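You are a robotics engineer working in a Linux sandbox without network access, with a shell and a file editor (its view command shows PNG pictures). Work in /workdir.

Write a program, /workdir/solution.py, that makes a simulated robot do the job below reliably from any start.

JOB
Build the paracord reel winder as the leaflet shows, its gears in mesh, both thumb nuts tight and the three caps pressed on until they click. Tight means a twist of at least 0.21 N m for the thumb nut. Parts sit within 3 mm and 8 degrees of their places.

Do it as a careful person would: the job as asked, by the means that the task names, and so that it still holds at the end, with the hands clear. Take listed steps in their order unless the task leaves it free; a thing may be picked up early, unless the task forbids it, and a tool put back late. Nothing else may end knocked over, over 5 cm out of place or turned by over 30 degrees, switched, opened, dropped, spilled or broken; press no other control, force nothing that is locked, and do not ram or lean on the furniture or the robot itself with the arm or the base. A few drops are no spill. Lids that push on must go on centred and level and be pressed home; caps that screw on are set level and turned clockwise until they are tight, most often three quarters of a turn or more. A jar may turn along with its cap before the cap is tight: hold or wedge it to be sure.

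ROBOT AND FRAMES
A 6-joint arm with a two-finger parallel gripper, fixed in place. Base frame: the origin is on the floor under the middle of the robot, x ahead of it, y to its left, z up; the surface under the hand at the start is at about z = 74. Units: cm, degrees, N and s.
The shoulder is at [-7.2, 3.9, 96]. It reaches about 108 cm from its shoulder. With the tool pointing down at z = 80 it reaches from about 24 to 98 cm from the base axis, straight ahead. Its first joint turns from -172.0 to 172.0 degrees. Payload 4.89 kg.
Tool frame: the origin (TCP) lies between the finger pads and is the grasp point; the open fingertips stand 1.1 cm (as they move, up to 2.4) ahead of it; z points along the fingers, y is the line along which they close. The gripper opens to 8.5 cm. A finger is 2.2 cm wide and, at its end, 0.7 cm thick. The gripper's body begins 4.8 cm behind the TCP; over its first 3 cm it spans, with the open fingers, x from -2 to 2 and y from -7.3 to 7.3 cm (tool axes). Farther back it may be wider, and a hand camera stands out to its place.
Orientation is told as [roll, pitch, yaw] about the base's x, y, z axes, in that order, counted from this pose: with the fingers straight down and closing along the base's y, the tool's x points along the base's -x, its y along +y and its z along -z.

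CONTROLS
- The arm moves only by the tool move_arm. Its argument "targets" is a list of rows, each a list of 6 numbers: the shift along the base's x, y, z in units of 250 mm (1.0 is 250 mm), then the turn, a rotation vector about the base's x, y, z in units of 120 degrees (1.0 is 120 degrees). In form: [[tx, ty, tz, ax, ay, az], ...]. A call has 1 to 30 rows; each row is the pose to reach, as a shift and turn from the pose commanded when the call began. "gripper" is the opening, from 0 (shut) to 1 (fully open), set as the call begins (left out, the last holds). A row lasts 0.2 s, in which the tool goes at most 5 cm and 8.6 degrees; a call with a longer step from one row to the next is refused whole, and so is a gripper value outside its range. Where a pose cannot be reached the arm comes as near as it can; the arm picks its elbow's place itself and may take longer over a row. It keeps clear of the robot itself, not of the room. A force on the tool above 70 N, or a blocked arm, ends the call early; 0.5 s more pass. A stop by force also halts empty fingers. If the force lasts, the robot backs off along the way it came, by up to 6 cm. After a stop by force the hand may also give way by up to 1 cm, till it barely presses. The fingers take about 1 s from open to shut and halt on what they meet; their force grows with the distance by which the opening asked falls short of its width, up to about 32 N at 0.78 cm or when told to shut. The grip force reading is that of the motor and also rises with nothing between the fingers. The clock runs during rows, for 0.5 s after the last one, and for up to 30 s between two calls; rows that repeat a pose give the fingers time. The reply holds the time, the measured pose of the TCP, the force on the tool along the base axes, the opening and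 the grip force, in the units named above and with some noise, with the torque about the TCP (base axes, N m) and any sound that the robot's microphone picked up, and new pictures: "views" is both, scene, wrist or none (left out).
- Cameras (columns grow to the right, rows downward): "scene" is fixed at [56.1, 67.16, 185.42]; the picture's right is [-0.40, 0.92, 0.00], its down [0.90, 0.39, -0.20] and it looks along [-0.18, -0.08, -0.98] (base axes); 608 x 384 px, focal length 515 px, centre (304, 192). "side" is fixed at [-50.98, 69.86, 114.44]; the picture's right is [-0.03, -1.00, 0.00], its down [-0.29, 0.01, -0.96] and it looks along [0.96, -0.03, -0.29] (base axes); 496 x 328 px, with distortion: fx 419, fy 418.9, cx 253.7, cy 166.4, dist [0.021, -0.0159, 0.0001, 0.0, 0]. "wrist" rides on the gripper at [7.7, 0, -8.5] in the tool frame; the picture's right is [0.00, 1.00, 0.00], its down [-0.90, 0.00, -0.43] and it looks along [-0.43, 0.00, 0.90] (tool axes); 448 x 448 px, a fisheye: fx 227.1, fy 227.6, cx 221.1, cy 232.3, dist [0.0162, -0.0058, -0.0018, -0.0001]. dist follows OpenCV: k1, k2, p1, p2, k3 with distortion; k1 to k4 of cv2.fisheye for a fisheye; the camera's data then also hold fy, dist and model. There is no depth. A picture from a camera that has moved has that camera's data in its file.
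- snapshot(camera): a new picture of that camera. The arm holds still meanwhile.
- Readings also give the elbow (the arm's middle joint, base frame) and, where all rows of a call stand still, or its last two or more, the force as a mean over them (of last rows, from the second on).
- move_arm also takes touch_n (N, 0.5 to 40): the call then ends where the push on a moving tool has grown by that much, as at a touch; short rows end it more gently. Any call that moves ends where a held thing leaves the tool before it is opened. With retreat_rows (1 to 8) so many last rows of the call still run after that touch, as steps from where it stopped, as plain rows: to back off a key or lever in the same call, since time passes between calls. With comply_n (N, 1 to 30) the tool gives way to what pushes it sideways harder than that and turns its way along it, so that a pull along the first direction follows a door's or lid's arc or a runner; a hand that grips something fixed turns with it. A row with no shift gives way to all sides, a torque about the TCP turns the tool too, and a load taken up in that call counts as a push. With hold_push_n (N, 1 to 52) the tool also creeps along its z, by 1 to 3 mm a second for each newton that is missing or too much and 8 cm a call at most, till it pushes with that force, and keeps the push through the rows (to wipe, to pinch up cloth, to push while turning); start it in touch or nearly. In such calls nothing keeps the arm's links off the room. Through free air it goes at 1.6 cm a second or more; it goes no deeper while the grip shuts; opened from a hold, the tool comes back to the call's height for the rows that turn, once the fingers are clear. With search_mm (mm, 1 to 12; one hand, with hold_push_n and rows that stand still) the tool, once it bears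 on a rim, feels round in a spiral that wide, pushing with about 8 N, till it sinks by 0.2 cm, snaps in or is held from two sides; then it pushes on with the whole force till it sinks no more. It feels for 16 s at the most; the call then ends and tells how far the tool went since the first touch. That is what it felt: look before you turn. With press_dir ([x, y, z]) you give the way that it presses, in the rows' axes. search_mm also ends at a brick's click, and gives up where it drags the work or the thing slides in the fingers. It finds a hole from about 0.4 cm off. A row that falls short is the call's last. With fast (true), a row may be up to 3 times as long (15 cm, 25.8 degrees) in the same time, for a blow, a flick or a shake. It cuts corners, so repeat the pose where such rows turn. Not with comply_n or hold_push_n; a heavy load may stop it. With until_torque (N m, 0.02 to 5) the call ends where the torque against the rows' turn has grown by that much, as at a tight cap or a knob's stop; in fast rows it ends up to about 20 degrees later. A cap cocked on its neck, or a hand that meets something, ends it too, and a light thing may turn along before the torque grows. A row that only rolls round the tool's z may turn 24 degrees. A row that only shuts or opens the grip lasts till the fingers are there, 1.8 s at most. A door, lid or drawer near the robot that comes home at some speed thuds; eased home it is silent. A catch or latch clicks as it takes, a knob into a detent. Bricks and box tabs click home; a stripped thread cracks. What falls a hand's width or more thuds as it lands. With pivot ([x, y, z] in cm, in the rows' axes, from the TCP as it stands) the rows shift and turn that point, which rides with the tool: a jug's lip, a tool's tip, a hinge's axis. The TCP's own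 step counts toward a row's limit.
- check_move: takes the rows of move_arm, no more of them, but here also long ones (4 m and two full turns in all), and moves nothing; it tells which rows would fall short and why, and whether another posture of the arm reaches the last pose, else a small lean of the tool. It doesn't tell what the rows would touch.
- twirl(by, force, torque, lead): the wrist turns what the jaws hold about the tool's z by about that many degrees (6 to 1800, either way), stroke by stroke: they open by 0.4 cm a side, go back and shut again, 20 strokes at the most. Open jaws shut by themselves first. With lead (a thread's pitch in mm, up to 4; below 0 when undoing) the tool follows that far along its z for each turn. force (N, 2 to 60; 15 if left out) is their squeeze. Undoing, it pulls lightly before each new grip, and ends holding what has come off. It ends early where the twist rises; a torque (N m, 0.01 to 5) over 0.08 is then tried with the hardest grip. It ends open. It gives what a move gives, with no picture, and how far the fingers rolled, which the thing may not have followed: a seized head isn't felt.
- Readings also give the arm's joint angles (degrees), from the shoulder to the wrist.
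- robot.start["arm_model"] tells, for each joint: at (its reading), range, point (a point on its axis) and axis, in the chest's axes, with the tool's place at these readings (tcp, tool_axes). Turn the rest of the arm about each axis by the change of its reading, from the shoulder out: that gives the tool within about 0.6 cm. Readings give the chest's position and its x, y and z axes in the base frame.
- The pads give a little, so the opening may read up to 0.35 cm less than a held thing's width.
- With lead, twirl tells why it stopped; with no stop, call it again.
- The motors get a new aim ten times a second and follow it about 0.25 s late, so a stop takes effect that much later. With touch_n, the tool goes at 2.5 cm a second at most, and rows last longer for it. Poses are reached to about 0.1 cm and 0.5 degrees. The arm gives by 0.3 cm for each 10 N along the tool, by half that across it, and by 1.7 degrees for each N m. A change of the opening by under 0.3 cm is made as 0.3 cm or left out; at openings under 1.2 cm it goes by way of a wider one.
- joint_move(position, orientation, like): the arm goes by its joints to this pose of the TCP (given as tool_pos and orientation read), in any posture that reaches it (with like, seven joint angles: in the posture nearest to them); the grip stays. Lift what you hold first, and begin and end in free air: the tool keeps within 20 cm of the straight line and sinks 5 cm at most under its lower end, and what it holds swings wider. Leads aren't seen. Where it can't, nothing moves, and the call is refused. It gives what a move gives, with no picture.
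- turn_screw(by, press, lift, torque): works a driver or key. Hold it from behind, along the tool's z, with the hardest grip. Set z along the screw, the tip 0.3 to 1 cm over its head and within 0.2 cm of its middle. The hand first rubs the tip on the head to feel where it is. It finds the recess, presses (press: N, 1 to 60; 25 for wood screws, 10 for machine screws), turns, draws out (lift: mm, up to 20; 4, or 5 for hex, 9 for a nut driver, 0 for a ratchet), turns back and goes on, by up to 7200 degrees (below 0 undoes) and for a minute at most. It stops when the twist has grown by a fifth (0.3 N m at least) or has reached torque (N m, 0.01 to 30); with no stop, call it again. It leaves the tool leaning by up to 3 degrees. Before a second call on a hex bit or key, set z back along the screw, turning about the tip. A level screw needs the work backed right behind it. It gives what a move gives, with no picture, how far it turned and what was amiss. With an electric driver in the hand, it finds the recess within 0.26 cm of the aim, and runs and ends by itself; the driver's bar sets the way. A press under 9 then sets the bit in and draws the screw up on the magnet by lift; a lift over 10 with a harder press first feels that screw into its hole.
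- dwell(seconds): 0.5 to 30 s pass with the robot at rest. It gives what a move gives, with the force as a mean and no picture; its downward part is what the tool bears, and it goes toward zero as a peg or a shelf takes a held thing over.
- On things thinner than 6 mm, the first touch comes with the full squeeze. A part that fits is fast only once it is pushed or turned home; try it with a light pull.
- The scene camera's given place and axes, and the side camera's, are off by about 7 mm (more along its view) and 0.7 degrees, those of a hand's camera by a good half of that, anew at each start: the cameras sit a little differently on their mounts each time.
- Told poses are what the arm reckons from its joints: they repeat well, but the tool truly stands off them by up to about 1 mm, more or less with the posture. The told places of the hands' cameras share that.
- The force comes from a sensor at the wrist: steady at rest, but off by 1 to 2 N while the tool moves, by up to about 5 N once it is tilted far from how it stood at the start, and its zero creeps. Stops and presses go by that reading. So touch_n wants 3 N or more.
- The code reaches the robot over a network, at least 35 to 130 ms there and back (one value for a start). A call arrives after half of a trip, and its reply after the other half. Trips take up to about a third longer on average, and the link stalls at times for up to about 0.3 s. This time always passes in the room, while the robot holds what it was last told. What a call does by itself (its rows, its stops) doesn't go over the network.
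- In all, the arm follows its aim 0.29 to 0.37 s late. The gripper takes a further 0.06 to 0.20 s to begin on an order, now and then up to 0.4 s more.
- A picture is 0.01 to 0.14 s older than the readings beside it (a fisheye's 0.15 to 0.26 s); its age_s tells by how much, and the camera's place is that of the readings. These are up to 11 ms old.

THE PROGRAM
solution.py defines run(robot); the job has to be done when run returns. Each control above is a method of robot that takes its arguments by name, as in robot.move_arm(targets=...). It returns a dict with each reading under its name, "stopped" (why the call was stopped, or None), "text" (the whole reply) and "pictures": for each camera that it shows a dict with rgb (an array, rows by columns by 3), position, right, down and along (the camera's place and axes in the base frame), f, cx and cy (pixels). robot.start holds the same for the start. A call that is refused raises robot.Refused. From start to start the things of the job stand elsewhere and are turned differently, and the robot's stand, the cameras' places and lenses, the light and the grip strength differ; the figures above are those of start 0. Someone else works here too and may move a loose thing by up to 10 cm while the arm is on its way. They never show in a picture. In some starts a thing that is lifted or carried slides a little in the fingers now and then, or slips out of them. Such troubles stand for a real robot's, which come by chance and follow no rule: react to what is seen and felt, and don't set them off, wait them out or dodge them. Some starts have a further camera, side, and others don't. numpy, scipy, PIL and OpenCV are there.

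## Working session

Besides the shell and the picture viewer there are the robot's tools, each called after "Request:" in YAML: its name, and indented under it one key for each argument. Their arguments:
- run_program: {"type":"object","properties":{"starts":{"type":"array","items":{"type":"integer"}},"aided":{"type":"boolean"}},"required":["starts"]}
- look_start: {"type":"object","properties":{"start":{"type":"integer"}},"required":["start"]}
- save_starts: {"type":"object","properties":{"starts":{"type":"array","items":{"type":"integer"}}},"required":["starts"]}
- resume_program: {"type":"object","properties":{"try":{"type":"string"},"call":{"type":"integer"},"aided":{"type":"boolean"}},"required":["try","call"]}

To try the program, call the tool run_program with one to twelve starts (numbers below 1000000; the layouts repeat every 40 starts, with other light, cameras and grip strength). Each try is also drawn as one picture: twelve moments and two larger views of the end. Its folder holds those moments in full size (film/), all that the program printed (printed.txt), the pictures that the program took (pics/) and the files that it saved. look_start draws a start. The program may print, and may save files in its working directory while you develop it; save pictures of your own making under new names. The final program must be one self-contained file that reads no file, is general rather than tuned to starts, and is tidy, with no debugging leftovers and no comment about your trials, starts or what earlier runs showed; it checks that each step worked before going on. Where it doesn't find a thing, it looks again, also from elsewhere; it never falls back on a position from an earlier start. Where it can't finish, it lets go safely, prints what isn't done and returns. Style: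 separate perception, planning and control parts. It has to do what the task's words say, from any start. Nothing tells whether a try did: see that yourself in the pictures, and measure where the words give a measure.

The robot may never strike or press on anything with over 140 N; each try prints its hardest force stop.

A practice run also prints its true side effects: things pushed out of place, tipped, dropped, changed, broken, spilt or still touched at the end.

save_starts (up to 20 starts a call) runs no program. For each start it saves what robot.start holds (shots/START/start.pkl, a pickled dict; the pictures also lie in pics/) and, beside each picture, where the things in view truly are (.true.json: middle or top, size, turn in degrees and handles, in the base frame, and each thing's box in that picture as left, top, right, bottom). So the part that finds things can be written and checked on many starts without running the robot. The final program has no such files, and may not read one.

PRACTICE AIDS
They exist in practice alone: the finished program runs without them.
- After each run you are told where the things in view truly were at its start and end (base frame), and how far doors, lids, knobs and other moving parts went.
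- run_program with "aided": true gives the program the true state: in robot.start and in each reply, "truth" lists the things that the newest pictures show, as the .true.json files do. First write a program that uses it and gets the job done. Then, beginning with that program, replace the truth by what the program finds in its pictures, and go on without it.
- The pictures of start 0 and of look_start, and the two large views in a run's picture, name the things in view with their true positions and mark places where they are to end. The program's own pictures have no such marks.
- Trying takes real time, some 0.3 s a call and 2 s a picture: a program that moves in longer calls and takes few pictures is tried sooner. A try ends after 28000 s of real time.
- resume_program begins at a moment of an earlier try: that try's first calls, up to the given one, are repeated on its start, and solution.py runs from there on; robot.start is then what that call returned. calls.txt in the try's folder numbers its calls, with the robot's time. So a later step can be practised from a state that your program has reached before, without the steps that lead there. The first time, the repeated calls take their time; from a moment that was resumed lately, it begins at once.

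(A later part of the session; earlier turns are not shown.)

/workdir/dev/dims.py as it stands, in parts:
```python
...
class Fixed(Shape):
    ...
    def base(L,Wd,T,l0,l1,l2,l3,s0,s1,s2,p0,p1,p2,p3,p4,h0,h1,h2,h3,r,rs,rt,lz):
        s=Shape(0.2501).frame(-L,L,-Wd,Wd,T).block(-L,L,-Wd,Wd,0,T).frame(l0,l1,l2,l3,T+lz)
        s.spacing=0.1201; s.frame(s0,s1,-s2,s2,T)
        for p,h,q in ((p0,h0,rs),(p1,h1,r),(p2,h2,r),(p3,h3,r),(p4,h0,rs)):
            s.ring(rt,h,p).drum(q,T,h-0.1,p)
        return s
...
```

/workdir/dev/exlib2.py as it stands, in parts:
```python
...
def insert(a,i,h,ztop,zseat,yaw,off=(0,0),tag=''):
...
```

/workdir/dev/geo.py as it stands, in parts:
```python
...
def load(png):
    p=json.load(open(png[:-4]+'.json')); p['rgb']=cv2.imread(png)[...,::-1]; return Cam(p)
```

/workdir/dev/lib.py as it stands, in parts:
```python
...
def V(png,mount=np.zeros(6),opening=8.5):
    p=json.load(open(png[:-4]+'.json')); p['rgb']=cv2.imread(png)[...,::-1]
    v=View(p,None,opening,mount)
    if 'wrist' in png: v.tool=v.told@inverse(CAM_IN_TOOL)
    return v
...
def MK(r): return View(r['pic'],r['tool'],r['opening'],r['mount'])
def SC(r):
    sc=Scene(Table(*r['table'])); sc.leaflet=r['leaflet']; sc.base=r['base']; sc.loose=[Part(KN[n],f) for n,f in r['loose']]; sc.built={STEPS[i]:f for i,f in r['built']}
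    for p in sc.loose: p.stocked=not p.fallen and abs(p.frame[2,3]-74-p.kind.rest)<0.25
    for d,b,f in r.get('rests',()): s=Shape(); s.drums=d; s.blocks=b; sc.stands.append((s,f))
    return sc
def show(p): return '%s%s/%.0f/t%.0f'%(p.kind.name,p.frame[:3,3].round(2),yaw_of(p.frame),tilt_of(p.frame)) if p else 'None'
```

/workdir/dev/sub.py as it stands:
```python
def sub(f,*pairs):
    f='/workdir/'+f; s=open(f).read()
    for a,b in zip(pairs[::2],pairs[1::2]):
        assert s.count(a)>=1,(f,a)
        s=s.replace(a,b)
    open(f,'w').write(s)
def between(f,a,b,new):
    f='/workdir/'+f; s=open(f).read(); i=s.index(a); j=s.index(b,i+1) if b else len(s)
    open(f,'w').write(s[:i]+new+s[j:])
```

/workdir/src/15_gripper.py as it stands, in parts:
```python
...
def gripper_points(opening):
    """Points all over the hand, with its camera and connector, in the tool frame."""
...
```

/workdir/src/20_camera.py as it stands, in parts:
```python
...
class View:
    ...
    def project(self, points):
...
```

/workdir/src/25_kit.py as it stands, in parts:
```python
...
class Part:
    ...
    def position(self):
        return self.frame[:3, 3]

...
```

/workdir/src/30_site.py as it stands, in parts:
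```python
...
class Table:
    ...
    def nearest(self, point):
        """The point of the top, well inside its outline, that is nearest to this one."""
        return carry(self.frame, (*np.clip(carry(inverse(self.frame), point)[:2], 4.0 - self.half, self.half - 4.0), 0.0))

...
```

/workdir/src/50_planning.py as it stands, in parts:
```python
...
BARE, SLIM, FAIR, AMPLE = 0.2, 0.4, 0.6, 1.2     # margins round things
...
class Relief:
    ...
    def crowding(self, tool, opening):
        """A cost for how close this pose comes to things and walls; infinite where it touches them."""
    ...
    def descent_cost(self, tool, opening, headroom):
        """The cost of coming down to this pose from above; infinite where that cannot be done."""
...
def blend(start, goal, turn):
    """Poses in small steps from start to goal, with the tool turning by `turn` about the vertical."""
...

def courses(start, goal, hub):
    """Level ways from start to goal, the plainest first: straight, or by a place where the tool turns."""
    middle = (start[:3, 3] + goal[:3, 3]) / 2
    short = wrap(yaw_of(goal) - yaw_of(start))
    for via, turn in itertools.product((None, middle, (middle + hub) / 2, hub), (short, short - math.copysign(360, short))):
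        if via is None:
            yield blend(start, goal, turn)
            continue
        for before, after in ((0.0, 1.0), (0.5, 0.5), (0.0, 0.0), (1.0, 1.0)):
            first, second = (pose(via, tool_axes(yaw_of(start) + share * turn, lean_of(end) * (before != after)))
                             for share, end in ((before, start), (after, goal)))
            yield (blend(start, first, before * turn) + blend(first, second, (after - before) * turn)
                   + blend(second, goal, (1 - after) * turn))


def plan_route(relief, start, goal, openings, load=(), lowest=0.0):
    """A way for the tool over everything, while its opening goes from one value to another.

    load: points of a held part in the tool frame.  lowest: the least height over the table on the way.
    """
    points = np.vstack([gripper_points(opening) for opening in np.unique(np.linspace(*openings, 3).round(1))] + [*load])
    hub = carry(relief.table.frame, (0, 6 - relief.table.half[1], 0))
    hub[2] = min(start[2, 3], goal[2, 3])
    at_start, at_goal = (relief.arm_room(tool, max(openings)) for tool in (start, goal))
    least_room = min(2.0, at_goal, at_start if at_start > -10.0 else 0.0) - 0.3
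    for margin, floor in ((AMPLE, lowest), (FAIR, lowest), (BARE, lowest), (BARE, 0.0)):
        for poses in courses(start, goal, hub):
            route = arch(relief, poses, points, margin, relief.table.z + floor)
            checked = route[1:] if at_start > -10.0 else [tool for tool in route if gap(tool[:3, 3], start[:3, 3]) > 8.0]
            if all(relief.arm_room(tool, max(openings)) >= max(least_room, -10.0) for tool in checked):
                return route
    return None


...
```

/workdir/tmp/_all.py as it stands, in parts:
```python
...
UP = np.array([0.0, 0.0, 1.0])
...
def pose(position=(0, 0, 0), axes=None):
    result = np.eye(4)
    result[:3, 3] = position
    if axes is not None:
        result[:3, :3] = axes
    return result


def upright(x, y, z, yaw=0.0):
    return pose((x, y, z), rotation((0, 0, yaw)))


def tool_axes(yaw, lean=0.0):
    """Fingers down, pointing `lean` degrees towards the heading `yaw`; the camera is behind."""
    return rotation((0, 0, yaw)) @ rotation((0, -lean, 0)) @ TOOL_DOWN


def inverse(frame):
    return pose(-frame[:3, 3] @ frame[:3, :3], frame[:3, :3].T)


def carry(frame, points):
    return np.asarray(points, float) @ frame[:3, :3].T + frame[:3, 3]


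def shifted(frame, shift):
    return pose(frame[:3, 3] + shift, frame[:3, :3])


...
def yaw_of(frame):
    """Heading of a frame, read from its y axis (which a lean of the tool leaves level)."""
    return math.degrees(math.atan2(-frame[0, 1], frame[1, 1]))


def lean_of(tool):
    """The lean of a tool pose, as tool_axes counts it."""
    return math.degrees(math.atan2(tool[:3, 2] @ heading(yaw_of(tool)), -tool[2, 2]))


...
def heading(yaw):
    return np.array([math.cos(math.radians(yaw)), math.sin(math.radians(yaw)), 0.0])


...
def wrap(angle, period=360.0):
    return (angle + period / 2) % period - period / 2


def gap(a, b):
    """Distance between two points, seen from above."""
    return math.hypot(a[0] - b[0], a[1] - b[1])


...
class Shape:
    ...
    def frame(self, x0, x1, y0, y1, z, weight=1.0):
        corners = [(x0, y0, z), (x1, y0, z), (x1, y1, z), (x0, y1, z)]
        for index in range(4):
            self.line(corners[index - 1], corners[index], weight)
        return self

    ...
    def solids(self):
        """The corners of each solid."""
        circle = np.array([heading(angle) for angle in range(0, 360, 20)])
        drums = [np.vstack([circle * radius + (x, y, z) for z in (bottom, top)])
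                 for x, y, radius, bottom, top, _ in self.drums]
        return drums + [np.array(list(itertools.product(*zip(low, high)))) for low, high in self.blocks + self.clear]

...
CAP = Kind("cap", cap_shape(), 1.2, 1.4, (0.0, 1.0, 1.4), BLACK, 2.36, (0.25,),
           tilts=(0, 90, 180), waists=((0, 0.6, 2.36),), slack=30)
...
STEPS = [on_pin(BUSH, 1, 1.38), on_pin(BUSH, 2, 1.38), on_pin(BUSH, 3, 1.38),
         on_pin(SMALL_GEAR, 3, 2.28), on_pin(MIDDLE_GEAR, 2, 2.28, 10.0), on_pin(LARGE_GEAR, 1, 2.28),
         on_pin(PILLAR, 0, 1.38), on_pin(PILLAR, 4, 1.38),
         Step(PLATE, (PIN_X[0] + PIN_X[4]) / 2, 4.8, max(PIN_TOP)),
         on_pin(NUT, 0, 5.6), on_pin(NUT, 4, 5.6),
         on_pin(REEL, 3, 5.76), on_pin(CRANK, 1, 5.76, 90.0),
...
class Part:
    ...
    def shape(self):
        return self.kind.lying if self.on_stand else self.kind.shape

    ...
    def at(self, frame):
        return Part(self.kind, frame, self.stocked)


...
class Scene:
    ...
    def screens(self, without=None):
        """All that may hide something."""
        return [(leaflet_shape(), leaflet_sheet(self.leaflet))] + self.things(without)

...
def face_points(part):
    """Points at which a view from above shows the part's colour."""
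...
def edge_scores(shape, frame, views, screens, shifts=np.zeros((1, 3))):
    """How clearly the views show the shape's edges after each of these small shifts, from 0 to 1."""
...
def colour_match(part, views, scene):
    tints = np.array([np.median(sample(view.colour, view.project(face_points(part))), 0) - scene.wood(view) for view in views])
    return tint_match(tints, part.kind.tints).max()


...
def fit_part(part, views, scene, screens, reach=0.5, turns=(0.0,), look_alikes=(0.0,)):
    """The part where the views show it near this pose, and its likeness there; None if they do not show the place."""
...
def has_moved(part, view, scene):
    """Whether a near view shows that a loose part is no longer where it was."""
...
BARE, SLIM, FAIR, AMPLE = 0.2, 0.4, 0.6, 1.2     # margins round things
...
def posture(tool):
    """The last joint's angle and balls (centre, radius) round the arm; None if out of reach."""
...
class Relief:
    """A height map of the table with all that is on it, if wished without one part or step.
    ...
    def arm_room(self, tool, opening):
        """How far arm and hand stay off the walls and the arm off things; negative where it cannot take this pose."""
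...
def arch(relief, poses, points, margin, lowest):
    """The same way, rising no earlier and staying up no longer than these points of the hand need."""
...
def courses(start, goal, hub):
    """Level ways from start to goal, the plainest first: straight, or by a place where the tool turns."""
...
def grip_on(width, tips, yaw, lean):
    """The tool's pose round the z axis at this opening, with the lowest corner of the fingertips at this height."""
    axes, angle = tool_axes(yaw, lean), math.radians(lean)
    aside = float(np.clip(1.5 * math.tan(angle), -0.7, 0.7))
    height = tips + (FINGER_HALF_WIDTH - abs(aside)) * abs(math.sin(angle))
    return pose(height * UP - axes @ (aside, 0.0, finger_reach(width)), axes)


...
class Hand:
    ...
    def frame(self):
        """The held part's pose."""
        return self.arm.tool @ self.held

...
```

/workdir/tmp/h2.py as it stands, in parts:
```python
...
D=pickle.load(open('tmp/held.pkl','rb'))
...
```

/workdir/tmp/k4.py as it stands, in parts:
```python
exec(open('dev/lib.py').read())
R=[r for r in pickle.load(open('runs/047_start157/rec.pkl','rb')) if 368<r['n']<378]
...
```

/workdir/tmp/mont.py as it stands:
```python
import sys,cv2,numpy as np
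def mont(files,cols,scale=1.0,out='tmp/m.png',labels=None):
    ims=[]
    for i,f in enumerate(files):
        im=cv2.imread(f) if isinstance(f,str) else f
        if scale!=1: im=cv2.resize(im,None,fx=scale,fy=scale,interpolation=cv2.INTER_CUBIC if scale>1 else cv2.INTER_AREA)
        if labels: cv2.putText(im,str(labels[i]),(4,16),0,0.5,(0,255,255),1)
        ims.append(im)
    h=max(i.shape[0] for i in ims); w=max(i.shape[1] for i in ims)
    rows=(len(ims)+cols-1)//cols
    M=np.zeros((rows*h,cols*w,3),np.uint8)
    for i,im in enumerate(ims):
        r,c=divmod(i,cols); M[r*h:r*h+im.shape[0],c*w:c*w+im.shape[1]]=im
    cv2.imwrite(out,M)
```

```bash
cd /workdir && cat > tmp/n1.py <<'E'
exec(open('dev/lib.py').read())
R=pickle.load(open('runs/051_start167/rec.pkl','rb'))
r=[x for x in R if len(x['built'])==9 and x['caller']=='aim_at'][0]
sc=SC(r); print([show(p) for p in sc.loose])
for n in (201,203,205,208):
    v=V(f'runs/050_start167/pics/{n}_wrist.png',r['mount'],4.7 if n in(201,205) else 8.5)
    for p in sc.loose:
        f,s=fit_part(p,[v],sc,sc.screens(p),0.3)
        if f: print(n,p.kind.name,p.position.round(1),'like %.2f edges %.2f colour %.2f'%(s,edge_scores(f.shape,f.frame,[v],sc.screens(p))[0],colour_match(f,[v],sc)),has_moved(p,v,sc), v.rgb[tuple(v.project(face_points(f))[14].round().astype(int)[::-1])])
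E
OMP_NUM_THREADS=1 python3 tmp/n1.py; sed -n 1,120p src/20_camera.py; grep -n "tints" src/25_kit.py; grep -n "NUT = " -A4 src/25_kit.py
```

```text
['reel[64.36 40.42 73.98]/35/t0', 'crank[56.22 46.35 73.98]/-156/t0', 'cord guide[74.1  45.13 74.43]/134/t0', 'thumb nut[69.96 50.2  73.98]/0/t0', 'thumb nut[54.88 34.95 73.98]/0/t0', 'cap[67.43 56.37 73.98]/0/t0', 'cap[84.02 43.1  73.98]/0/t0', 'cap[68.76 35.52 73.98]/0/t0']
201 reel [64.4 40.4 74. ] like 0.77 edges 0.80 colour 0.92 False [253 113  60]
201 crank [56.2 46.4 74. ] like 0.72 edges 0.78 colour 0.84 False [129 121 111]
201 cord guide [74.1 45.1 74.4] like 0.19 edges 0.66 colour 0.08 True [131  89  40]
201 thumb nut [70.  50.2 74. ] like 0.82 edges 0.85 colour 0.93 False [253 204  54]
201 thumb nut [54.9 34.9 74. ] like 0.67 edges 0.70 colour 0.92 False [123  86  19]
201 cap [67.4 56.4 74. ] like 0.71 edges 0.74 colour 0.94 False [87 79 69]
201 cap [84.  43.1 74. ] like 0.71 edges 0.74 colour 0.91 False [64 59 48]
201 cap [68.8 35.5 74. ] like 0.55 edges 0.61 colour 0.80 False [52 46 39]
203 reel [64.4 40.4 74. ] like 0.76 edges 0.79 colour 0.94 False [250  99  51]
203 crank [56.2 46.4 74. ] like 0.68 edges 0.72 colour 0.89 False [106 100  92]
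203 cord guide [74.1 45.1 74.4] like 0.53 edges 0.62 colour 0.72 False [170 123  71]
203 thumb nut [70.  50.2 74. ] like 0.68 edges 0.89 colour 0.58 False [255 255 255]
203 thumb nut [54.9 34.9 74. ] like 0.65 edges 0.67 colour 0.95 False [134  92  19]
203 cap [67.4 56.4 74. ] like 0.72 edges 0.77 colour 0.88 False [97 89 76]
203 cap [84.  43.1 74. ] like 0.71 edges 0.76 colour 0.87 False [56 50 40]
203 cap [68.8 35.5 74. ] like 0.54 edges 0.62 colour 0.75 False [37 31 26]
205 reel [64.4 40.4 74. ] like 0.77 edges 0.80 colour 0.93 False [255 114  62]
205 crank [56.2 46.4 74. ] like 0.72 edges 0.78 colour 0.84 False [124 117 107]
205 cord guide [74.1 45.1 74.4] like 0.20 edges 0.66 colour 0.10 True [133  89  41]
205 thumb nut [70.  50.2 74. ] like 0.81 edges 0.85 colour 0.91 False [252 203  53]
205 thumb nut [54.9 34.9 74. ] like 0.67 edges 0.69 colour 0.93 False [122  86  17]
205 cap [67.4 56.4 74. ] like 0.71 edges 0.73 colour 0.94 False [89 82 72]
205 cap [84.  43.1 74. ] like 0.70 edges 0.74 colour 0.90 False [60 54 45]
205 cap [68.8 35.5 74. ] like 0.58 edges 0.64 colour 0.82 False [52 47 39]
208 reel [64.4 40.4 74. ] like 0.76 edges 0.79 colour 0.94 False [249  96  47]
208 crank [56.2 46.4 74. ] like 0.68 edges 0.72 colour 0.89 False [107 101  91]
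208 cord guide [74.1 45.1 74.4] like 0.53 edges 0.64 colour 0.70 False [172 125  72]
208 thumb nut [70.  50.2 74. ] like 0.68 edges 0.88 colour 0.59 False [252 254 253]
208 thumb nut [54.9 34.9 74. ] like 0.65 edges 0.67 colour 0.95 False [137  94  21]
208 cap [67.4 56.4 74. ] like 0.71 edges 0.76 colour 0.88 False [94 87 77]
208 cap [84.  43.1 74. ] like 0.70 edges 0.75 colour 0.86 False [52 46 38]
208 cap [68.8 35.5 74. ] like 0.53 edges 0.62 colour 0.72 False [35 30 24]
# ----------------------------------------------------------------------------------------------
# Perception: cameras and the fitting of edge models to pictures
# ----------------------------------------------------------------------------------------------


def sample(image, pixels):
    """Bilinear look-up of an image at an array of (column, row) places."""
    flat = np.asarray(pixels, np.float32).reshape(-1, 2)
    padded = np.zeros((-(-len(flat) // 1024) * 1024, 2), np.float32)
    padded[:len(flat)] = flat
    values = cv2.remap(image, padded.reshape(-1, 1024, 2), None, cv2.INTER_LINEAR,
                       borderMode=cv2.BORDER_REPLICATE)
    return values.reshape(len(padded), -1)[:len(flat)].reshape(pixels.shape[:-1] + image.shape[2:])


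class View:
    """One picture with its camera; for the hand camera also the tool's pose and opening.

    Colours are kept as log(red / green), log(green / blue) and log(brightness).
    """

    def __init__(self, picture, tool=None, opening=0.0, mount=np.zeros(6)):
        self.rgb = np.ascontiguousarray(picture["rgb"])
        self.tone = 100.0 * (self.rgb.astype(np.float32) / 255.0 + 0.02) ** 0.7
        red, green, blue = cv2.split(cv2.GaussianBlur(self.rgb.astype(np.float32), (0, 0), 0.8) + 4.0)
        self.colour = np.log(cv2.merge([red / green, green / blue, (red + green + blue) / 3]))
        left, _, right = np.linalg.svd([picture["right"], picture["down"], picture["along"]])
        self.told = pose(picture["position"], (left @ right).T)
        self.focal = np.array([picture["f"], picture.get("fy", picture["f"])])
        self.centre = np.array([picture["cx"], picture["cy"]])
        self.fisheye = picture.get("model") == "fisheye"
        self.dist = np.array(picture.get("dist", np.zeros(5)), float)
        self.tool, self.opening = tool, opening
        self.slopes, self.wood = {}, None
        self.heed = np.ones(self.rgb.shape[:2], np.float32)
        self.remount(mount)

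    def remount(self, mount):
        """Corrects the told place by a shift and a turn in the camera's own axes."""
        self.frame = self.told @ pose(mount[:3], rotation(mount[3:]))

    @property
    def eye(self):
        return self.frame[:3, 3]

    def _stretch(self, square):
        """The lens' radial scale at this squared angle (fisheye) or squared radius."""
        k = self.dist if self.fisheye else (*self.dist[:2], self.dist[4], 0.0)
        return 1 + square * (k[0] + square * (k[1] + square * (k[2] + square * k[3])))

    def project(self, points):
        local = (points - self.eye) @ self.frame[:3, :3]
        radius = np.maximum(np.hypot(local[..., 0], local[..., 1]), 1e-9)
        if self.fisheye:
            off_axis = np.arctan2(radius, local[..., 2])
            stretch = self._stretch(np.minimum(off_axis, 1.3) ** 2)
        else:
            off_axis = radius / np.maximum(local[..., 2], 1e-3)
            stretch = self._stretch(np.minimum(off_axis, 1.0) ** 2)
        return local[..., :2] * (off_axis * stretch / radius)[..., None] * self.focal + self.centre

    def rays(self, pixels):
        flat = (np.asarray(pixels, float) - self.centre) / self.focal
        seen = np.maximum(np.hypot(flat[..., 0], flat[..., 1]), 1e-9)
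        off_axis = seen
        for _ in range(5):
            off_axis = seen / self._stretch(off_axis ** 2)
        angle = off_axis if self.fisheye else np.arctan(off_axis)
        local = np.concatenate([flat * (np.sin(angle) / seen)[..., None], np.cos(angle)[..., None]], -1)
        return local @ self.frame[:3, :3].T

    def on_level(self, pixels, z):
        rays = self.rays(pixels)
        return self.eye + rays * ((z - self.eye[2]) / np.minimum(rays[..., 2], -1e-3))[..., None]

    def shows(self, points, screens=()):
        """Which points lie in the picture, neither behind the gripper nor behind a (shape, pose)."""
        pixels = self.project(points)
        inside = np.all((pixels > 4) & (pixels < np.array(self.rgb.shape[1::-1]) - 5), -1)
        if self.tool is not None:
            inside &= np.linalg.norm(pixels - self.centre, axis=-1) < FISHEYE_RADIUS - 4
            gripper = Shape()
            gripper.blocks = gripper_blocks(self.opening)
            screens = [(gripper, self.tool), *screens]
        for screen, place in screens:
            back = inverse(place)
            inside[inside] = ~screen.hides(carry(back, self.eye), carry(back, points[inside]), 0.1)
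        return inside

    def ignoring(self, points):
        """A copy of this view in which the edges at these points count for nothing."""
        view = copy.copy(self)
        view.slopes, view.heed = {}, self.heed.copy()
        for pixel in np.round(self.project(points)).astype(int).tolist():
            cv2.circle(view.heed, pixel, 3, 0, -1)
        return view

    def edge_strength(self, pixels, normals, blur=0.7):
        """How sharply the colour changes across the given normals, from 0 to 1."""
        if blur not in self.slopes:
            smooth = cv2.GaussianBlur(self.tone, (0, 0), blur)
            self.slopes[blur] = [self.heed[..., None] * cv2.Sobel(smooth, cv2.CV_32F, *order, scale=1 / 8)
                                 for order in ((1, 0), (0, 1))]
        by_column, by_row = (sample(slope, pixels) for slope in self.slopes[blur])
        nx, ny = normals[..., :1].astype(np.float32), normals[..., 1:].astype(np.float32)
        across = np.linalg.norm(by_column * nx + by_row * ny, axis=-1)
        along = np.linalg.norm(by_row * nx - by_column * ny, axis=-1)
        strength = np.maximum(across - along, 0.0)
        return strength / (strength + 2.5)

    def nearest_edges(self, pixels, normals, reach):
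        """Offset (px) along each normal to the best edge within reach, and how clear that edge is, from 0 to 1."""
        steps = np.arange(-reach - 1.0, reach + 1.01, 0.5)
        tangents = normals[:, ::-1] * (1, -1)
        line = pixels[:, None] + steps[:, None] * normals[:, None]
        profile = sum(sample(self.tone, line + side * tangents[:, None]) for side in (-0.7, 0, 0.7)) / 3
        slope = np.linalg.norm(profile[:, 3:] - profile[:, :-3], axis=-1) / 1.5
        places = (steps[3:] + steps[:-3]) / 2
        before, here, after = slope[:, :-2], slope[:, 1:-1], slope[:, 2:]
        peaks = (here >= before) & (here > after)
99:    tints: tuple = ()          # how that colour may show against the table's wood
135:NUT = Kind("thumb nut", nut_shape(), 1.4, 1.4, (0.6, 1.25, 1.4), BRASS, 2.78, (0.3,),
136-           tilts=(0, 90, 180), waists=((0, 0.95, 2.78),), slack=15)
137-CAP = Kind("cap", cap_shape(), 1.2, 1.4, (0.0, 1.0, 1.4), BLACK, 2.36, (0.25,),
138-           tilts=(0, 90, 180), waists=((0, 0.6, 2.36),), slack=30)
139-SMALL_GEAR = Kind("small gear", gear_shape(12, 1.5, 2.04, 3.45, True), 2.05, 4.7, (0.7, 1.5, 1.0), BLUE,
```

```bash
cd /workdir && cat > tmp/n2.py <<'E'
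exec(open('dev/lib.py').read())
R=pickle.load(open('runs/051_start172/rec.pkl','rb'))
for x in R:
    if 370<x['n']<396: print(x['n'],x['caller'],x['tool'][:3,3].round(1),'yaw %.0f lean %.0f'%(yaw_of(x['tool']),lean_of(x['tool'])),x['part'],'roll %.0f'%posture(x['tool'])[0])
r=[x for x in R if x['n']==378][0]
sc=SC(r); held=r['held']; start=shifted(r['tool'],2*UP)
step=STEPS[14]; print(step.kind.name,step.x, sc.table.frame[:3,3],yaw_of(sc.table.frame),sc.table.half)
goal=upright(23.1,-52.67,80.03,-97.5); on_base=inverse(sc.base)@goal
over=shifted(on_base,(step.berth,0,step.entry+1.5-on_base[2,3])); tool=sc.base@over@inverse(held)
rel=Relief(sc)
print('goal',tool[:3,3],yaw_of(tool),lean_of(tool),rel.arm_room(tool,2.4),posture(tool)[0],'start',rel.arm_room(start,2.4),posture(start)[0])
load=[carry(held,p) for p in (CAP.shape.edges[::3,:3],*CAP.shape.solids())]
points=np.vstack([gripper_points(2.4)]+load)
hub=carry(rel.table.frame,(0,6-rel.table.half[1],0)); hub[2]=min(start[2,3],tool[2,3]); print('hub',hub)
for poses in courses(start,tool,hub):
    route=arch(rel,poses,points,AMPLE,rel.table.z+5.5)
    rooms=[rel.arm_room(t,2.4) for t in route]; i=int(np.argmin(rooms))
    bad=[j for j,x in enumerate(rooms) if x<0]
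    t=route[bad[0]] if bad else route[i]
    print(len(route),'min %.1f'%min(rooms),bad[:1],bad[-1:],t[:3,3].round(0),'%.0f %.0f'%(yaw_of(t),lean_of(t)),posture(t) and '%.0f'%posture(t)[0])
E
OMP_NUM_THREADS=1 python3 tmp/n2.py; cat src/15_gripper.py; grep -n "MAST\|SHOULDER =" src/*.py | head; sed -n 345,372p runs/050_start172/calls.txt
```

```text
375 aim_at [ -5.1 -58.   83.8] yaw 130 lean 35 None roll 132
378 take [ -5.1 -58.   76.8] yaw 130 lean 35 cap roll 133
388 look_at [  8.4 -65.4  90.3] yaw 60 lean -10 None roll -159
390 look_at [  8.5 -65.2  88. ] yaw 60 lean -10 None roll -159
392 look_at [  6.2 -69.2  88.4] yaw 60 lean 10 None roll -162
394 look_at [  8.5 -65.3  90.3] yaw 60 lean -10 None roll -159
cap -1.585 [ 34.21  -51.132  74.017] -134.89204830976198 [45.8   28.625]
goal [ 21.554 -53.592  85.2  ] 32.70000000001026 35.2 17.64221921862284 -137.5413976258493 start 8.498355414480521 132.51119878884438
hub [ 18.182 -35.164  78.83 ]
17 min -100.0 [7] [14] [  6. -56.  82.] 88 35 172
41 min -100.0 [18] [38] [  7. -56.  83.] -112 35 None
33 min -100.0 [14] [30] [  8. -56.  83.] 95 35 169
22 min -100.0 [3] [14] [ -2. -57.  83.] 118 26 None
28 min -100.0 [3] [20] [ -2. -57.  83.] 130 26 None
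28 min -100.0 [4] [25] [ -2. -58.  83.] 109 28 None
57 min -100.0 [28] [54] [  8. -56.  86.] -99 35 None
44 min -100.0 [6] [41] [ -2. -57.  83.] 165 26 None
52 min -100.0 [3] [49] [ -2. -57.  83.] 130 26 None
52 min -100.0 [8] [49] [ -3. -58.  83.] 179 29 None
37 min -100.0 [19] [34] [ 13. -45.  85.] 95 35 172
26 min -100.0 [3] [17] [ -2. -56.  83.] 122 29 None
32 min -100.0 [3] [24] [ -2. -56.  83.] 130 29 None
28 min -100.0 [3] [11] [ -2. -56.  83.] 116 30 None
61 min -100.0 [34] [58] [ 13. -45.  87.] -92 35 None
44 min -100.0 [5] [41] [ -1. -55.  83.] 158 28 None
56 min -100.0 [3] [53] [ -2. -56.  83.] 130 29 None
52 min -100.0 [7] [30] [ -2. -56.  83.] 172 30 None
46 min -100.0 [23] [35] [ 18. -35.  86.] 102 35 172
33 min -100.0 [3] [22] [ -2. -55.  83.] 124 31 None
37 min -100.0 [3] [28] [ -2. -55.  83.] 130 31 None
33 min -100.0 [3] [12] [ -2. -55.  83.] 119 31 None
70 min -100.0 [33] [59] [ 18. -35.  86.] -133 35 None
44 min -100.0 [4] [5] [ -1. -54.  83.] 151 30 None
61 min -100.0 [3] [58] [ -2. -55.  83.] 130 31 None
54 min -100.0 [8] [29] [ -1. -54.  83.] 179 29 None
# ----------------------------------------------------------------------------------------------
# The robot
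# ----------------------------------------------------------------------------------------------

FULL_OPENING = 8.5
FINGER_HALF_WIDTH = 1.1
FISHEYE_RADIUS = 236
CAMERA_IN_TOOL = np.array([7.7, 0.0, -8.5])
SHOULDER = np.array([6.0, 0.0, 96.0])
MAST, MAST_RADIUS = np.array([-8.0, -16.6]), 4.7     # the post on the robot's stand
UPPER_ARM, FOREARM, WRIST_ASIDE, WRIST_LINK, TOOL_LENGTH = 42.5, 39.2, 13.4, 10.0, 24.2


def finger_reach(opening):
    """How far the fingertips stand ahead of the TCP at this opening."""
    return -3.3 + math.sqrt(5.715 ** 2 - (opening / 2 - 0.6) ** 2)


def gripper_blocks(opening):
    """What the gripper hides from its camera, as blocks (low corner, high corner) in the tool frame."""
    tip, half = finger_reach(opening), opening / 2
    blocks = [((-2.0, -4.5, -7.8), (2.0, 4.5, -4.8)), ((-3.8, -4.5, -14.0), (3.8, 4.5, -7.8))]
    for inner, outer, width, back, front in ((half, half + 0.8, FINGER_HALF_WIDTH, tip - 3.8, tip),
                                             (half + 0.7, half + 1.5, 0.8, tip - 3.8, tip - 1.0),
                                             (half / 2 + 0.45, half / 2 + 5.1, 1.9, -9.0, tip - 3.9)):
        blocks.append(((-width, inner, back), (width, outer, front)))
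        blocks.append(((-width, -outer, back), (width, -inner, front)))
    return [(np.array(low), np.array(high)) for low, high in blocks]


def box_skin(low, high, spacing):
    """Points all over the surface of a box."""
    ticks = [np.linspace(a, b, 2 + int((b - a) / spacing)) for a, b in zip(low, high)]
    block = np.stack(np.meshgrid(*ticks), -1).reshape(-1, 3)
    return block[np.any((block == low) | (block == high), 1)]


@functools.cache
def gripper_points(opening):
    """Points all over the hand, with its camera and connector, in the tool frame."""
    tip, half = finger_reach(opening), opening / 2
    swing = 0.58 - math.asin((half - 0.6) / 5.715)
    knuckle, heel = (3.06 + 3.17 * math.cos(swing), -8.35 + 3.17 * math.sin(swing)), (half + 2.55, tip - 5.1)
    finger = [box_skin((-FINGER_HALF_WIDTH, half, tip - 3.8), (FINGER_HALF_WIDTH, half + 0.75, tip), 0.4),
              box_skin((-0.8, half + 0.75, tip - 4.0), (0.8, half + 1.45, tip - 1.1), 0.5)]
    for start, end, width in (((half + 1.0, tip - 4.2), heel, 1.1), (heel, knuckle, 1.4), (knuckle, (3.06, -8.35), 1.0),
                              ((half + 0.75, tip - 4.45), (1.32, -7.75), 1.95)):
        way = np.subtract(end, start)
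        bar = box_skin((-width, -0.55, -0.55), (width, np.linalg.norm(way) + 0.55, 0.55), 0.7)
        finger.append(carry(pose((0, *start), rotation((bearing(way), 0, 0))), bar))
    finger = np.vstack(finger)
    boxes = (((-2.0, -4.0, -7.8), (2.0, 4.0, -4.8)), ((-3.8, -4.2, -14.0), (3.8, 4.2, -7.8)),
             ((3.5, -2.2, -13.0), (10.5, 2.2, -7.2)), ((-6.3, -3.0, -13.0), (-3.5, 3.0, -7.7)))
    return np.vstack([finger, finger * (1, -1, 1)] + [box_skin(low, high, 0.85) for low, high in boxes])
src/15_gripper.py:9:SHOULDER = np.array([6.0, 0.0, 96.0])
src/15_gripper.py:10:MAST, MAST_RADIUS = np.array([-8.0, -16.6]), 4.7     # the post on the robot's stand
src/50_planning.py:31:    if (np.linalg.norm(balls[:, :2] - MAST, axis=1) - balls[:, 3]).min() < MAST_RADIUS:
345 878.6 s move_arm
346 879.7 s move_arm
347 881.4 s move_arm
348 883.5 s move_arm
349 886.4 s move_arm
350 889.5 s move_arm
351 890.7 s move_arm
352 894.4 s move_arm
353 895.9 s move_arm
354 897.5 s move_arm
355 898.6 s move_arm
356 900.3 s move_arm
357 902.4 s move_arm
358 903.5 s move_arm
359 906.4 s move_arm
360 910.7 s move_arm
361 912.0 s move_arm
362 913.0 s move_arm
363 914.3 s move_arm
364 915.5 s move_arm
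365 922.0 s move_arm
366 927.3 s move_arm
367 928.3 s move_arm
368 933.2 s move_arm
369 964.1 s move_arm
370 967.8 s move_arm
```

```bash
cd /workdir && cat tmp/pp2.py; cat src/10_geometry.py | sed -n 1,86p; python3 - <<'E'
import pickle
x=pickle.load(open('/workdir/tmp/platescene12.pkl','rb')) if False else None
E
ls -la tmp/platescene12.pkl; cat dev/feas.py | head -40
```

```text
exec(open('dev/lib.py').read())
for n in range(int(sys.argv[1]),40,2):
    r=pickle.load(open(f'tmp/platescene{n}.pkl','rb')); sc=SC(r)
    out=[]
    for i in range(8,17):
        st=STEPS[i]
        if not any(p.kind is st.kind for p in sc.loose): out.append('-'); sc.built[st]=st.seat; continue
        m=plan_move(sc,st)
        if m is None or isinstance(m,Push): out.append(st.kind.name+'NONE'); sc.built[st]=st.seat; continue
        if not m.to_seat: out.append(st.kind.name+'STAGE')
        if i==14:
            tool=m.release.frame@inverse(inverse(m.grasp.tool)@m.part.frame)
            pts=carry(inverse(sc.base@STEPS[11].seat)@tool,gripper_points(2.4)); pts=pts[pts[:,2]<4.2]
            out.append('mid: yaw%.0f lean%.0f c%.1f clear%.2f'%(wrap(yaw_of(tool)-yaw_of(sc.base)),lean_of(tool),m.release.cost,np.hypot(pts[:,0],pts[:,1]).min()-3.1))
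        sc.take_up(m.part); sc.built[st]=st.seat
    print(n,' '.join(out),flush=True)
# ----------------------------------------------------------------------------------------------
# Geometry helpers.  Lengths are in cm, angles in degrees, poses are 4x4 matrices.
# ----------------------------------------------------------------------------------------------

UP = np.array([0.0, 0.0, 1.0])
TOOL_DOWN = np.diag([-1.0, 1.0, -1.0])


def rotation(vector):
    return Rotation.from_rotvec(vector, degrees=True).as_matrix()


def rotation_vector(matrix):
    return Rotation.from_matrix(matrix).as_rotvec(degrees=True)


def pose(position=(0, 0, 0), axes=None):
    result = np.eye(4)
    result[:3, 3] = position
    if axes is not None:
        result[:3, :3] = axes
    return result


def upright(x, y, z, yaw=0.0):
    return pose((x, y, z), rotation((0, 0, yaw)))


def tool_axes(yaw, lean=0.0):
    """Fingers down, pointing `lean` degrees towards the heading `yaw`; the camera is behind."""
    return rotation((0, 0, yaw)) @ rotation((0, -lean, 0)) @ TOOL_DOWN


def inverse(frame):
    return pose(-frame[:3, 3] @ frame[:3, :3], frame[:3, :3].T)


def carry(frame, points):
    return np.asarray(points, float) @ frame[:3, :3].T + frame[:3, 3]


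def shifted(frame, shift):
    return pose(frame[:3, 3] + shift, frame[:3, :3])


def turned(frame, vector, about=None):
    about = frame[:3, 3] if about is None else np.asarray(about, float)
    turn = rotation(vector)
    return pose(about + turn @ (frame[:3, 3] - about), turn @ frame[:3, :3])


def slide(frame, values, about=None):
    """The frame moved over the table by (x, y, yaw)."""
    return shifted(turned(frame, (0.0, 0.0, values[2]), about), (values[0], values[1], 0.0))


def yaw_of(frame):
    """Heading of a frame, read from its y axis (which a lean of the tool leaves level)."""
    return math.degrees(math.atan2(-frame[0, 1], frame[1, 1]))


def lean_of(tool):
    """The lean of a tool pose, as tool_axes counts it."""
    return math.degrees(math.atan2(tool[:3, 2] @ heading(yaw_of(tool)), -tool[2, 2]))


def tilt_of(frame):
    """How far a frame's z axis is from pointing up."""
    return math.degrees(math.acos(np.clip(frame[2, 2], -1.0, 1.0)))


def heading(yaw):
    return np.array([math.cos(math.radians(yaw)), math.sin(math.radians(yaw)), 0.0])


def bearing(vector):
    return math.degrees(math.atan2(vector[1], vector[0]))


def wrap(angle, period=360.0):
    return (angle + period / 2) % period - period / 2


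def gap(a, b):
    """Distance between two points, seen from above."""
    return math.hypot(a[0] - b[0], a[1] - b[1])
-rw-r--r-- 1 agent agent 4401 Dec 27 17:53 tmp/platescene12.pkl
import sys,time; sys.path.insert(0,'/workdir/dev')
from lib import *
from col import truth
def layout(i):
    T=truth(i); f=f'/workdir/tmp/lay{i}.pkl'
    b=[t for t in T if t['name']=='winder base'][0]; B=upright(*b['centre'][:2],74,b['yaw']); loose=[true_part(t) for t in T if t['name']!='winder base']
    if not os.path.exists(f):
        sv=V(f'/workdir/shots/{i}/pics/000_scene.png'); all_=Shape()
        for sh,fr in [(BASE.shape,B)]+[(p.kind.shape,p.frame) for p in loose]:
            e=edges_in_view(sh,fr,sv); all_._add(carry(fr,e[:,:3]),e[:,3:6]@fr[:3,:3].T,1.0)
        def place(v,view): view.remount(v); return np.eye(4)
        v,sup=align(all_,[sv],place,(1,1,1,1,1,1),reaches=(14,12,9,7,5,4,3,2,1.5)); sv.remount(v)
        table=find_table([sv],sv.on_level(sv.centre,74))
        L=refine_leaflet(find_leaflet([sv],table),[sv]); print(i,round(sup,2),table.half,carry(inverse(table.frame),L[:3,3])[:2])
        pickle.dump((table.frame,L),open(f,'wb'))
    fr,L=pickle.load(open(f,'rb'))
    sc=Scene(Table(fr,np.array([45.8,28.75]))); sc.leaflet=L; sc.base=B; sc.loose=loose
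    return sc
if __name__=='__main__':
  for i in map(int,sys.argv[1:]):
    sc=layout(i); out=[]; t0=time.time()
    if sc.leaflet is None: print(i,'no leaflet'); continue
    for st in STEPS:
        if st.kind is NUT:
            g=plan_twirl(sc,st); out+=['tw:NONE']*(g is None); sc.built[st]=st.seat; continue
        c=[(plan_fitting(sc,p,st),p) for p in sc.loose if p.kind is st.kind]
        ok=[x for x in c if x[0]]
        if not ok:
            p=c[0][1] if c else None; g=plan_staging(sc,p) if c else None
            if g:
                p.frame=g[1].frame; t=plan_fitting(sc,p,st); out.append(st.kind.name+':staged %.0f/%.1f'%(lean_of(g[0].tool),g[0].cost)+('' if t else ' NONE'))
            else: out.append(st.kind.name+':NONE'+('' if c else '?'))
        else:
            (t,r),p=min(ok,key=lambda x:x[0][0].cost+x[0][1].cost)
            if t.cost+r.cost>6.5 or abs(lean_of(t.tool))>30: out.append('%s:%.0f/%.1f'%(st.kind.name,lean_of(t.tool),t.cost+r.cost))
        if p: sc.loose.remove(p)
        sc.built[st]=st.seat
    print(i,'%.0fs'%(time.time()-t0),' '.join(out),flush=True)
```

```bash
cd /workdir
python3 - <<'E'
import sys; sys.path.insert(0,'/workdir/dev')
from sub import sub,between
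sub('src/50_planning.py',
'''def courses(start, goal, hub):
    """Level ways from start to goal, the plainest first: straight, or by a place where the tool turns."""
    middle = (start[:3, 3] + goal[:3, 3]) / 2
    short = wrap(yaw_of(goal) - yaw_of(start))
    for via, turn in itertools.product((None, middle, (middle + hub) / 2, hub), (short, short - math.copysign(360, short))):
        if via is None:
            yield blend(start, goal, turn)
            continue
        for before, after in ((0.0, 1.0), (0.5, 0.5), (0.0, 0.0), (1.0, 1.0)):
''','''def courses(start, goal, hub=None):
    """Level ways from start to goal, the plainest first: straight, or by a place towards the hub where the tool turns."""
    middle = (start[:3, 3] + goal[:3, 3]) / 2
    short = wrap(yaw_of(goal) - yaw_of(start))
    turns = short, short - math.copysign(360, short)
    for turn in turns:
        yield blend(start, goal, turn)
    for via, turn in itertools.product(() if hub is None else (middle, (middle + hub) / 2, hub), turns):
        for before, after in ((0.0, 1.0), (0.5, 0.5), (0.0, 0.0), (1.0, 1.0)):
''',
'''def plan_route(relief, start, goal, openings, load=(), lowest=0.0):''',
'''def stopovers(relief, ends, opening, count=40):
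    """Roomy poses over the table, scattered ever more widely round the ends of a way."""
    random = np.random.default_rng(0)
    for spread, end in itertools.product(np.linspace(0.2, 1.0, count), ends):
        place = relief.table.nearest(end[:3, 3] + spread * random.normal(0.0, 20.0, 3)) + random.uniform(10.0, 20.0) * UP
        lean = np.clip(lean_of(end) + spread * random.normal(0.0, 30.0), -45.0, 45.0)
        tool = pose(place, tool_axes(yaw_of(end) + spread * random.normal(0.0, 90.0), lean))
        if relief.crowding(shifted(tool, -4.0 * UP), opening) < math.inf and relief.arm_room(tool, opening) > 2.0:
            yield tool


def detour(start, goal, stops, link):
    """A way from start to goal by two of these poses, or None; link(a, b) gives a direct way, or None."""
    outward = [way for stop in stops if (way := link(start, stop))]
    inward = [way for stop in stops if (way := link(stop, goal))]
    pairs = sorted(itertools.product(outward, inward), key=lambda ways: len(ways[0]) + len(ways[1]) + gap(ways[0][-1][:3, 3], ways[1][0][:3, 3]) / 2)
    return next((first + middle + last for first, last in pairs[:100] if (middle := link(first[-1], last[0]))), None)


def plan_route(relief, start, goal, openings, load=(), lowest=0.0):''',
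'''    for margin, floor in ((AMPLE, lowest), (FAIR, lowest), (BARE, lowest), (BARE, 0.0)):
        for poses in courses(start, goal, hub):
            route = arch(relief, poses, points, margin, relief.table.z + floor)
            checked = route[1:] if at_start > -10.0 else [tool for tool in route if gap(tool[:3, 3], start[:3, 3]) > 8.0]
            if all(relief.arm_room(tool, max(openings)) >= max(least_room, -10.0) for tool in checked):
                return route
    return None
''','''
    def link(first, last, by=None, margin=FAIR, floor=lowest):
        for poses in courses(first, last, by):
            route = arch(relief, poses, points, margin, relief.table.z + floor)
            checked = route[1:] if at_start > -10.0 else [tool for tool in route if gap(tool[:3, 3], start[:3, 3]) > 8.0]
            if all(relief.arm_room(tool, max(openings)) >= max(least_room, -10.0) for tool in checked):
                return route
        return None

    return (link(start, goal, hub, AMPLE) or link(start, goal, hub)
            or detour(start, goal, list(stopovers(relief, (start, goal), max(openings))), link)
            or link(start, goal, hub, BARE) or link(start, goal, hub, BARE, 0.0))
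''')
E
grep -n "def nearest" -A6 src/30_site.py
cat > tmp/r1.py <<'E'
import time
exec(open('dev/lib.py').read())
# random pairs of valid poses (grasp headroom / seat hover / looks) -> how often is there no route?
_d=detour; used=[0,0]
def detour(*a):
    r=_d(*a); used[0]+=1; used[1]+=r is not None; return r
for n in map(int,sys.argv[2:]):
    rng=np.random.default_rng(n); sc=SC(pickle.load(open(f'tmp/platescene{n}.pkl','rb'))); rel=Relief(sc); used[:]=0,0
    spots=[p.position for p in sc.loose]+[carry(sc.base,(x,0,6)) for x in (-12,-7,-1,3,9,13)]
    def draw_pose():
        while True:
            t=shifted(grip_on(2.4,0.3,int(rng.integers(36))*10,int(rng.integers(-8,9))*5),spots[rng.integers(len(spots))]+3*UP)
            if rel.descent_cost(t,4.4,7.0)<6: return t
    bad=0; T=[]; L=[]
    for i in range(int(sys.argv[1])):
        a,b=draw_pose(),draw_pose(); t0=time.time(); u=used[0]; r=plan_route(rel,a,b,(2.4,4.4),(),5.5)
        if used[0]>u: T.append(time.time()-t0); L.append(len(r or ()))
        if r is None: bad+=1; print('  none',short(a) if 0 else (a[:3,3].round(),round(yaw_of(a)),round(lean_of(a)),b[:3,3].round(),round(yaw_of(b)),round(lean_of(b))))
    print(n,'none',bad,'detours tried/found',used,'time',np.round(T),'len',L,flush=True)
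E
export OMP_NUM_THREADS=1; (time python3 tmp/r1.py 60 12) 2>&1 | tail -20 & (time python3 tmp/r1.py 40 7 16 9 32) 2>&1 | tail -20; wait
```

```text
43:    def nearest(self, point):
44-        """The point of the top, well inside its outline, that is nearest to this one."""
45-        return carry(self.frame, (*np.clip(carry(inverse(self.frame), point)[:2], 4.0 - self.half, self.half - 4.0), 0.0))
46-
47-    def inset(self, points):
48-        """How far inside the top's outline these points lie."""
49-        return (self.half - np.abs(carry(inverse(self.frame), points)[..., :2])).min(-1)
12 none 0 detours tried/found [0, 0] time [] len []

real	0m3.675s
user	0m3.499s
sys	0m0.080s
7 none 0 detours tried/found [0, 0] time [] len []
16 none 0 detours tried/found [0, 0] time [] len []
9 none 0 detours tried/found [0, 0] time [] len []
32 none 0 detours tried/found [0, 0] time [] len []

real	0m6.341s
user	0m6.248s
sys	0m0.072s
```

```bash
cd /workdir && export OMP_NUM_THREADS=1; cat > tmp/n3.py <<'E'
import time
exec(open('dev/lib.py').read())
R=pickle.load(open('runs/051_start172/rec.pkl','rb'))
r=[x for x in R if x['n']==378][0]
sc=SC(r); held=r['held']; start=shifted(r['tool'],2*UP); step=STEPS[14]
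goal=upright(23.1,-52.67,80.03,-97.5); on_base=inverse(sc.base)@goal
over=shifted(on_base,(step.berth,0,step.entry+1.5-on_base[2,3])); tool=sc.base@over@inverse(held)
rel=Relief(sc); load=[carry(held,p) for p in (CAP.shape.edges[::3,:3],*CAP.shape.solids())]
t0=time.time(); route=plan_route(rel,start,tool,(2.4,2.4),load,5.5); print(time.time()-t0)
for t in route[::2]: print(t[:3,3].round(1),'%.0f %.0f roll %.0f room %.1f'%(yaw_of(t),lean_of(t),posture(t)[0],rel.arm_room(t,2.4)))
E
python3 tmp/n3.py; (time python3 tmp/r1.py 700 12) 2>&1 | tail -20 & (time python3 tmp/r1.py 60 $(seq 0 39) | grep -v "\[0, 0\]") 2>&1 | tail -40; wait
```

```text
2.596677541732788
[ -5.1 -58.   78.8] 130 35 roll 133 room 8.5
[ -3.7 -58.5  82.4] 124 39 roll 141 room 7.6
[ -2.3 -59.   88.9] 118 42 roll 149 room 5.6
[ -2.3 -59.   88.9] 118 42 roll 149 room 5.6
[ -0.8 -58.6  88.9] 131 42 roll 139 room 10.2
[  0.6 -58.1  88.9] 145 41 roll 127 room 13.5
[  2.1 -57.7  88.9] 159 41 roll 114 room 16.2
[  3.5 -57.2  88.9] 173 40 roll 99 room 19.1
[  5.  -56.7  88.9] -173 40 roll 83 room 20.3
[  6.4 -56.3  88.9] -160 39 roll 66 room 21.8
[  7.9 -55.8  88.9] -146 39 roll 50 room 23.4
[  9.3 -55.3  88.9] -132 38 roll 35 room 25.2
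[ 10.8 -54.9  88.9] -118 37 roll 21 room 26.4
[ 12.3 -54.4  88.9] -104 37 roll 8 room 27.6
[ 13.7 -54.   88.9] -91 36 roll -6 room 28.8
[ 15.2 -53.5  88.9] -77 36 roll -20 room 29.2
[ 16.6 -53.   88.9] -63 35 roll -34 room 29.2
[ 18.1 -52.6  88.9] -49 35 roll -50 room 29.3
[ 19.5 -52.1  88.9] -35 34 roll -65 room 29.7
[ 21.  -51.7  88.9] -22 34 roll -80 room 28.1
[ 22.4 -51.2  88.9] -8 33 roll -95 room 26.5
[ 23.9 -50.7  89.1] 6 33 roll -108 room 25.6
[ 25.3 -50.3  89.1] 20 32 roll -120 room 24.4
[ 26.8 -49.8  89.1] 33 31 roll -131 room 23.7
[ 26.8 -49.8  93.4] 33 31 roll -131 room 23.7
[ 25.5 -50.8  89.1] 33 32 roll -133 room 22.2
[ 22.9 -52.6  88.2] 33 34 roll -136 room 19.2
[ 21.6 -53.6  85.2] 33 35 roll -138 room 17.6
12 none 0 detours tried/found [3, 1] time [4. 4. 4.] len [36, 37, 20]

real	0m40.082s
user	0m39.344s
sys	0m0.060s
4 none 0 detours tried/found [1, 1] time [3.] len [62]

real	1m13.919s
user	1m13.597s
sys	0m0.163s
```

```bash
cd /workdir && export OMP_NUM_THREADS=1; cat > tmp/n4.py <<'E'
exec(open('dev/lib.py').read())
import collections
rng=np.random.default_rng(0); D=collections.defaultdict(lambda:[[],[]])
for run in sorted(glob.glob('runs/047_*')+glob.glob('runs/046_*'))[int(sys.argv[1])::2]:
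    R=[x for x in pickle.load(open(run+'/rec.pkl','rb')) if x['caller']=='aim_at']
    for r in R[::2]:
        sc=SC(r); v=MK(r)
        for p in sc.loose:
            way=v.eye-p.position
            if way[2]<gap(v.eye,p.position) or way[2]>35: continue
            scr=sc.screens(p)
            for j,q in enumerate((p,p.at(shifted(p.frame,rng.uniform(1.5,6)*heading(rng.uniform(0,360)))))):
                q.stocked=p.stocked
                f,s=fit_part(q,[v],sc,scr,0.3)
                if f: D[p.kind.name][j].append((s,edge_scores(f.shape,f.frame,[v],scr)[0]))
for k,(a,b) in D.items():
    a,b=np.array(a),np.array(b)
    print('%-12s there n=%d like min %.2f edges min %.2f p5 %.2f false alarms %d | gone n=%d caught %d, of these with edges >.4 %d >.5 %d >.55 %d'%(k,len(a),a[:,0].min(),a[:,1].min(),np.percentile(a[:,1],5),(a[:,0]<.26).sum(),len(b),(b[:,0]<.26).sum(),*[((b[:,0]<.26)&(b[:,1]>t)).sum() for t in(.4,.5,.55)]), a[a[:,0]<.26].round(2).tolist())
E
python3 tmp/n4.py 0 > tmp/n4a.txt & python3 tmp/n4.py 1 > tmp/n4b.txt; wait; cat tmp/n4a.txt tmp/n4b.txt
```

```text
pillar       there n=36 like min 0.48 edges min 0.55 p5 0.56 false alarms 0 | gone n=33 caught 33, of these with edges >.4 0 >.5 0 >.55 0 []
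bush         there n=32 like min 0.51 edges min 0.52 p5 0.59 false alarms 0 | gone n=26 caught 26, of these with edges >.4 0 >.5 0 >.55 0 []
small gear   there n=9 like min 0.55 edges min 0.56 p5 0.57 false alarms 0 | gone n=9 caught 9, of these with edges >.4 0 >.5 0 >.55 0 []
large gear   there n=24 like min 0.46 edges min 0.46 p5 0.54 false alarms 0 | gone n=25 caught 24, of these with edges >.4 0 >.5 0 >.55 0 []
middle gear  there n=22 like min 0.71 edges min 0.72 p5 0.73 false alarms 0 | gone n=24 caught 24, of these with edges >.4 0 >.5 0 >.55 0 []
reel         there n=5 like min 0.70 edges min 0.75 p5 0.75 false alarms 0 | gone n=7 caught 7, of these with edges >.4 0 >.5 0 >.55 0 []
cord guide   there n=22 like min 0.47 edges min 0.59 p5 0.59 false alarms 0 | gone n=22 caught 22, of these with edges >.4 0 >.5 0 >.55 0 []
thumb nut    there n=13 like min 0.62 edges min 0.64 p5 0.65 false alarms 0 | gone n=12 caught 12, of these with edges >.4 0 >.5 0 >.55 0 []
cap          there n=64 like min 0.36 edges min 0.48 p5 0.58 false alarms 0 | gone n=64 caught 64, of these with edges >.4 0 >.5 0 >.55 0 []
bridge plate there n=19 like min 0.82 edges min 0.83 p5 0.83 false alarms 0 | gone n=17 caught 15, of these with edges >.4 1 >.5 0 >.55 0 []
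crank        there n=23 like min 0.02 edges min 0.07 p5 0.55 false alarms 1 | gone n=21 caught 21, of these with edges >.4 0 >.5 0 >.55 0 [[0.02, 0.07]]
large gear   there n=15 like min 0.52 edges min 0.54 p5 0.54 false alarms 0 | gone n=15 caught 15, of these with edges >.4 0 >.5 0 >.55 0 []
small gear   there n=14 like min 0.49 edges min 0.50 p5 0.53 false alarms 0 | gone n=15 caught 15, of these with edges >.4 0 >.5 0 >.55 0 []
pillar       there n=45 like min 0.03 edges min 0.07 p5 0.56 false alarms 1 | gone n=41 caught 41, of these with edges >.4 0 >.5 0 >.55 0 [[0.03, 0.07]]
bush         there n=31 like min 0.54 edges min 0.56 p5 0.58 false alarms 0 | gone n=28 caught 28, of these with edges >.4 0 >.5 0 >.55 0 []
bridge plate there n=16 like min 0.80 edges min 0.83 p5 0.83 false alarms 0 | gone n=16 caught 12, of these with edges >.4 0 >.5 0 >.55 0 []
cap          there n=48 like min 0.37 edges min 0.39 p5 0.55 false alarms 0 | gone n=46 caught 46, of these with edges >.4 0 >.5 0 >.55 0 []
thumb nut    there n=16 like min 0.61 edges min 0.62 p5 0.64 false alarms 0 | gone n=16 caught 16, of these with edges >.4 0 >.5 0 >.55 0 []
reel         there n=7 like min 0.62 edges min 0.74 p5 0.75 false alarms 0 | gone n=5 caught 5, of these with edges >.4 0 >.5 0 >.55 0 []
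middle gear  there n=18 like min 0.68 edges min 0.71 p5 0.72 false alarms 0 | gone n=19 caught 19, of these with edges >.4 0 >.5 0 >.55 0 []
crank        there n=14 like min 0.47 edges min 0.48 p5 0.51 false alarms 0 | gone n=14 caught 14, of these with edges >.4 0 >.5 0 >.55 0 []
cord guide   there n=19 like min 0.52 edges min 0.57 p5 0.58 false alarms 0 | gone n=21 caught 21, of these with edges >.4 0 >.5 0 >.55 0 []
```

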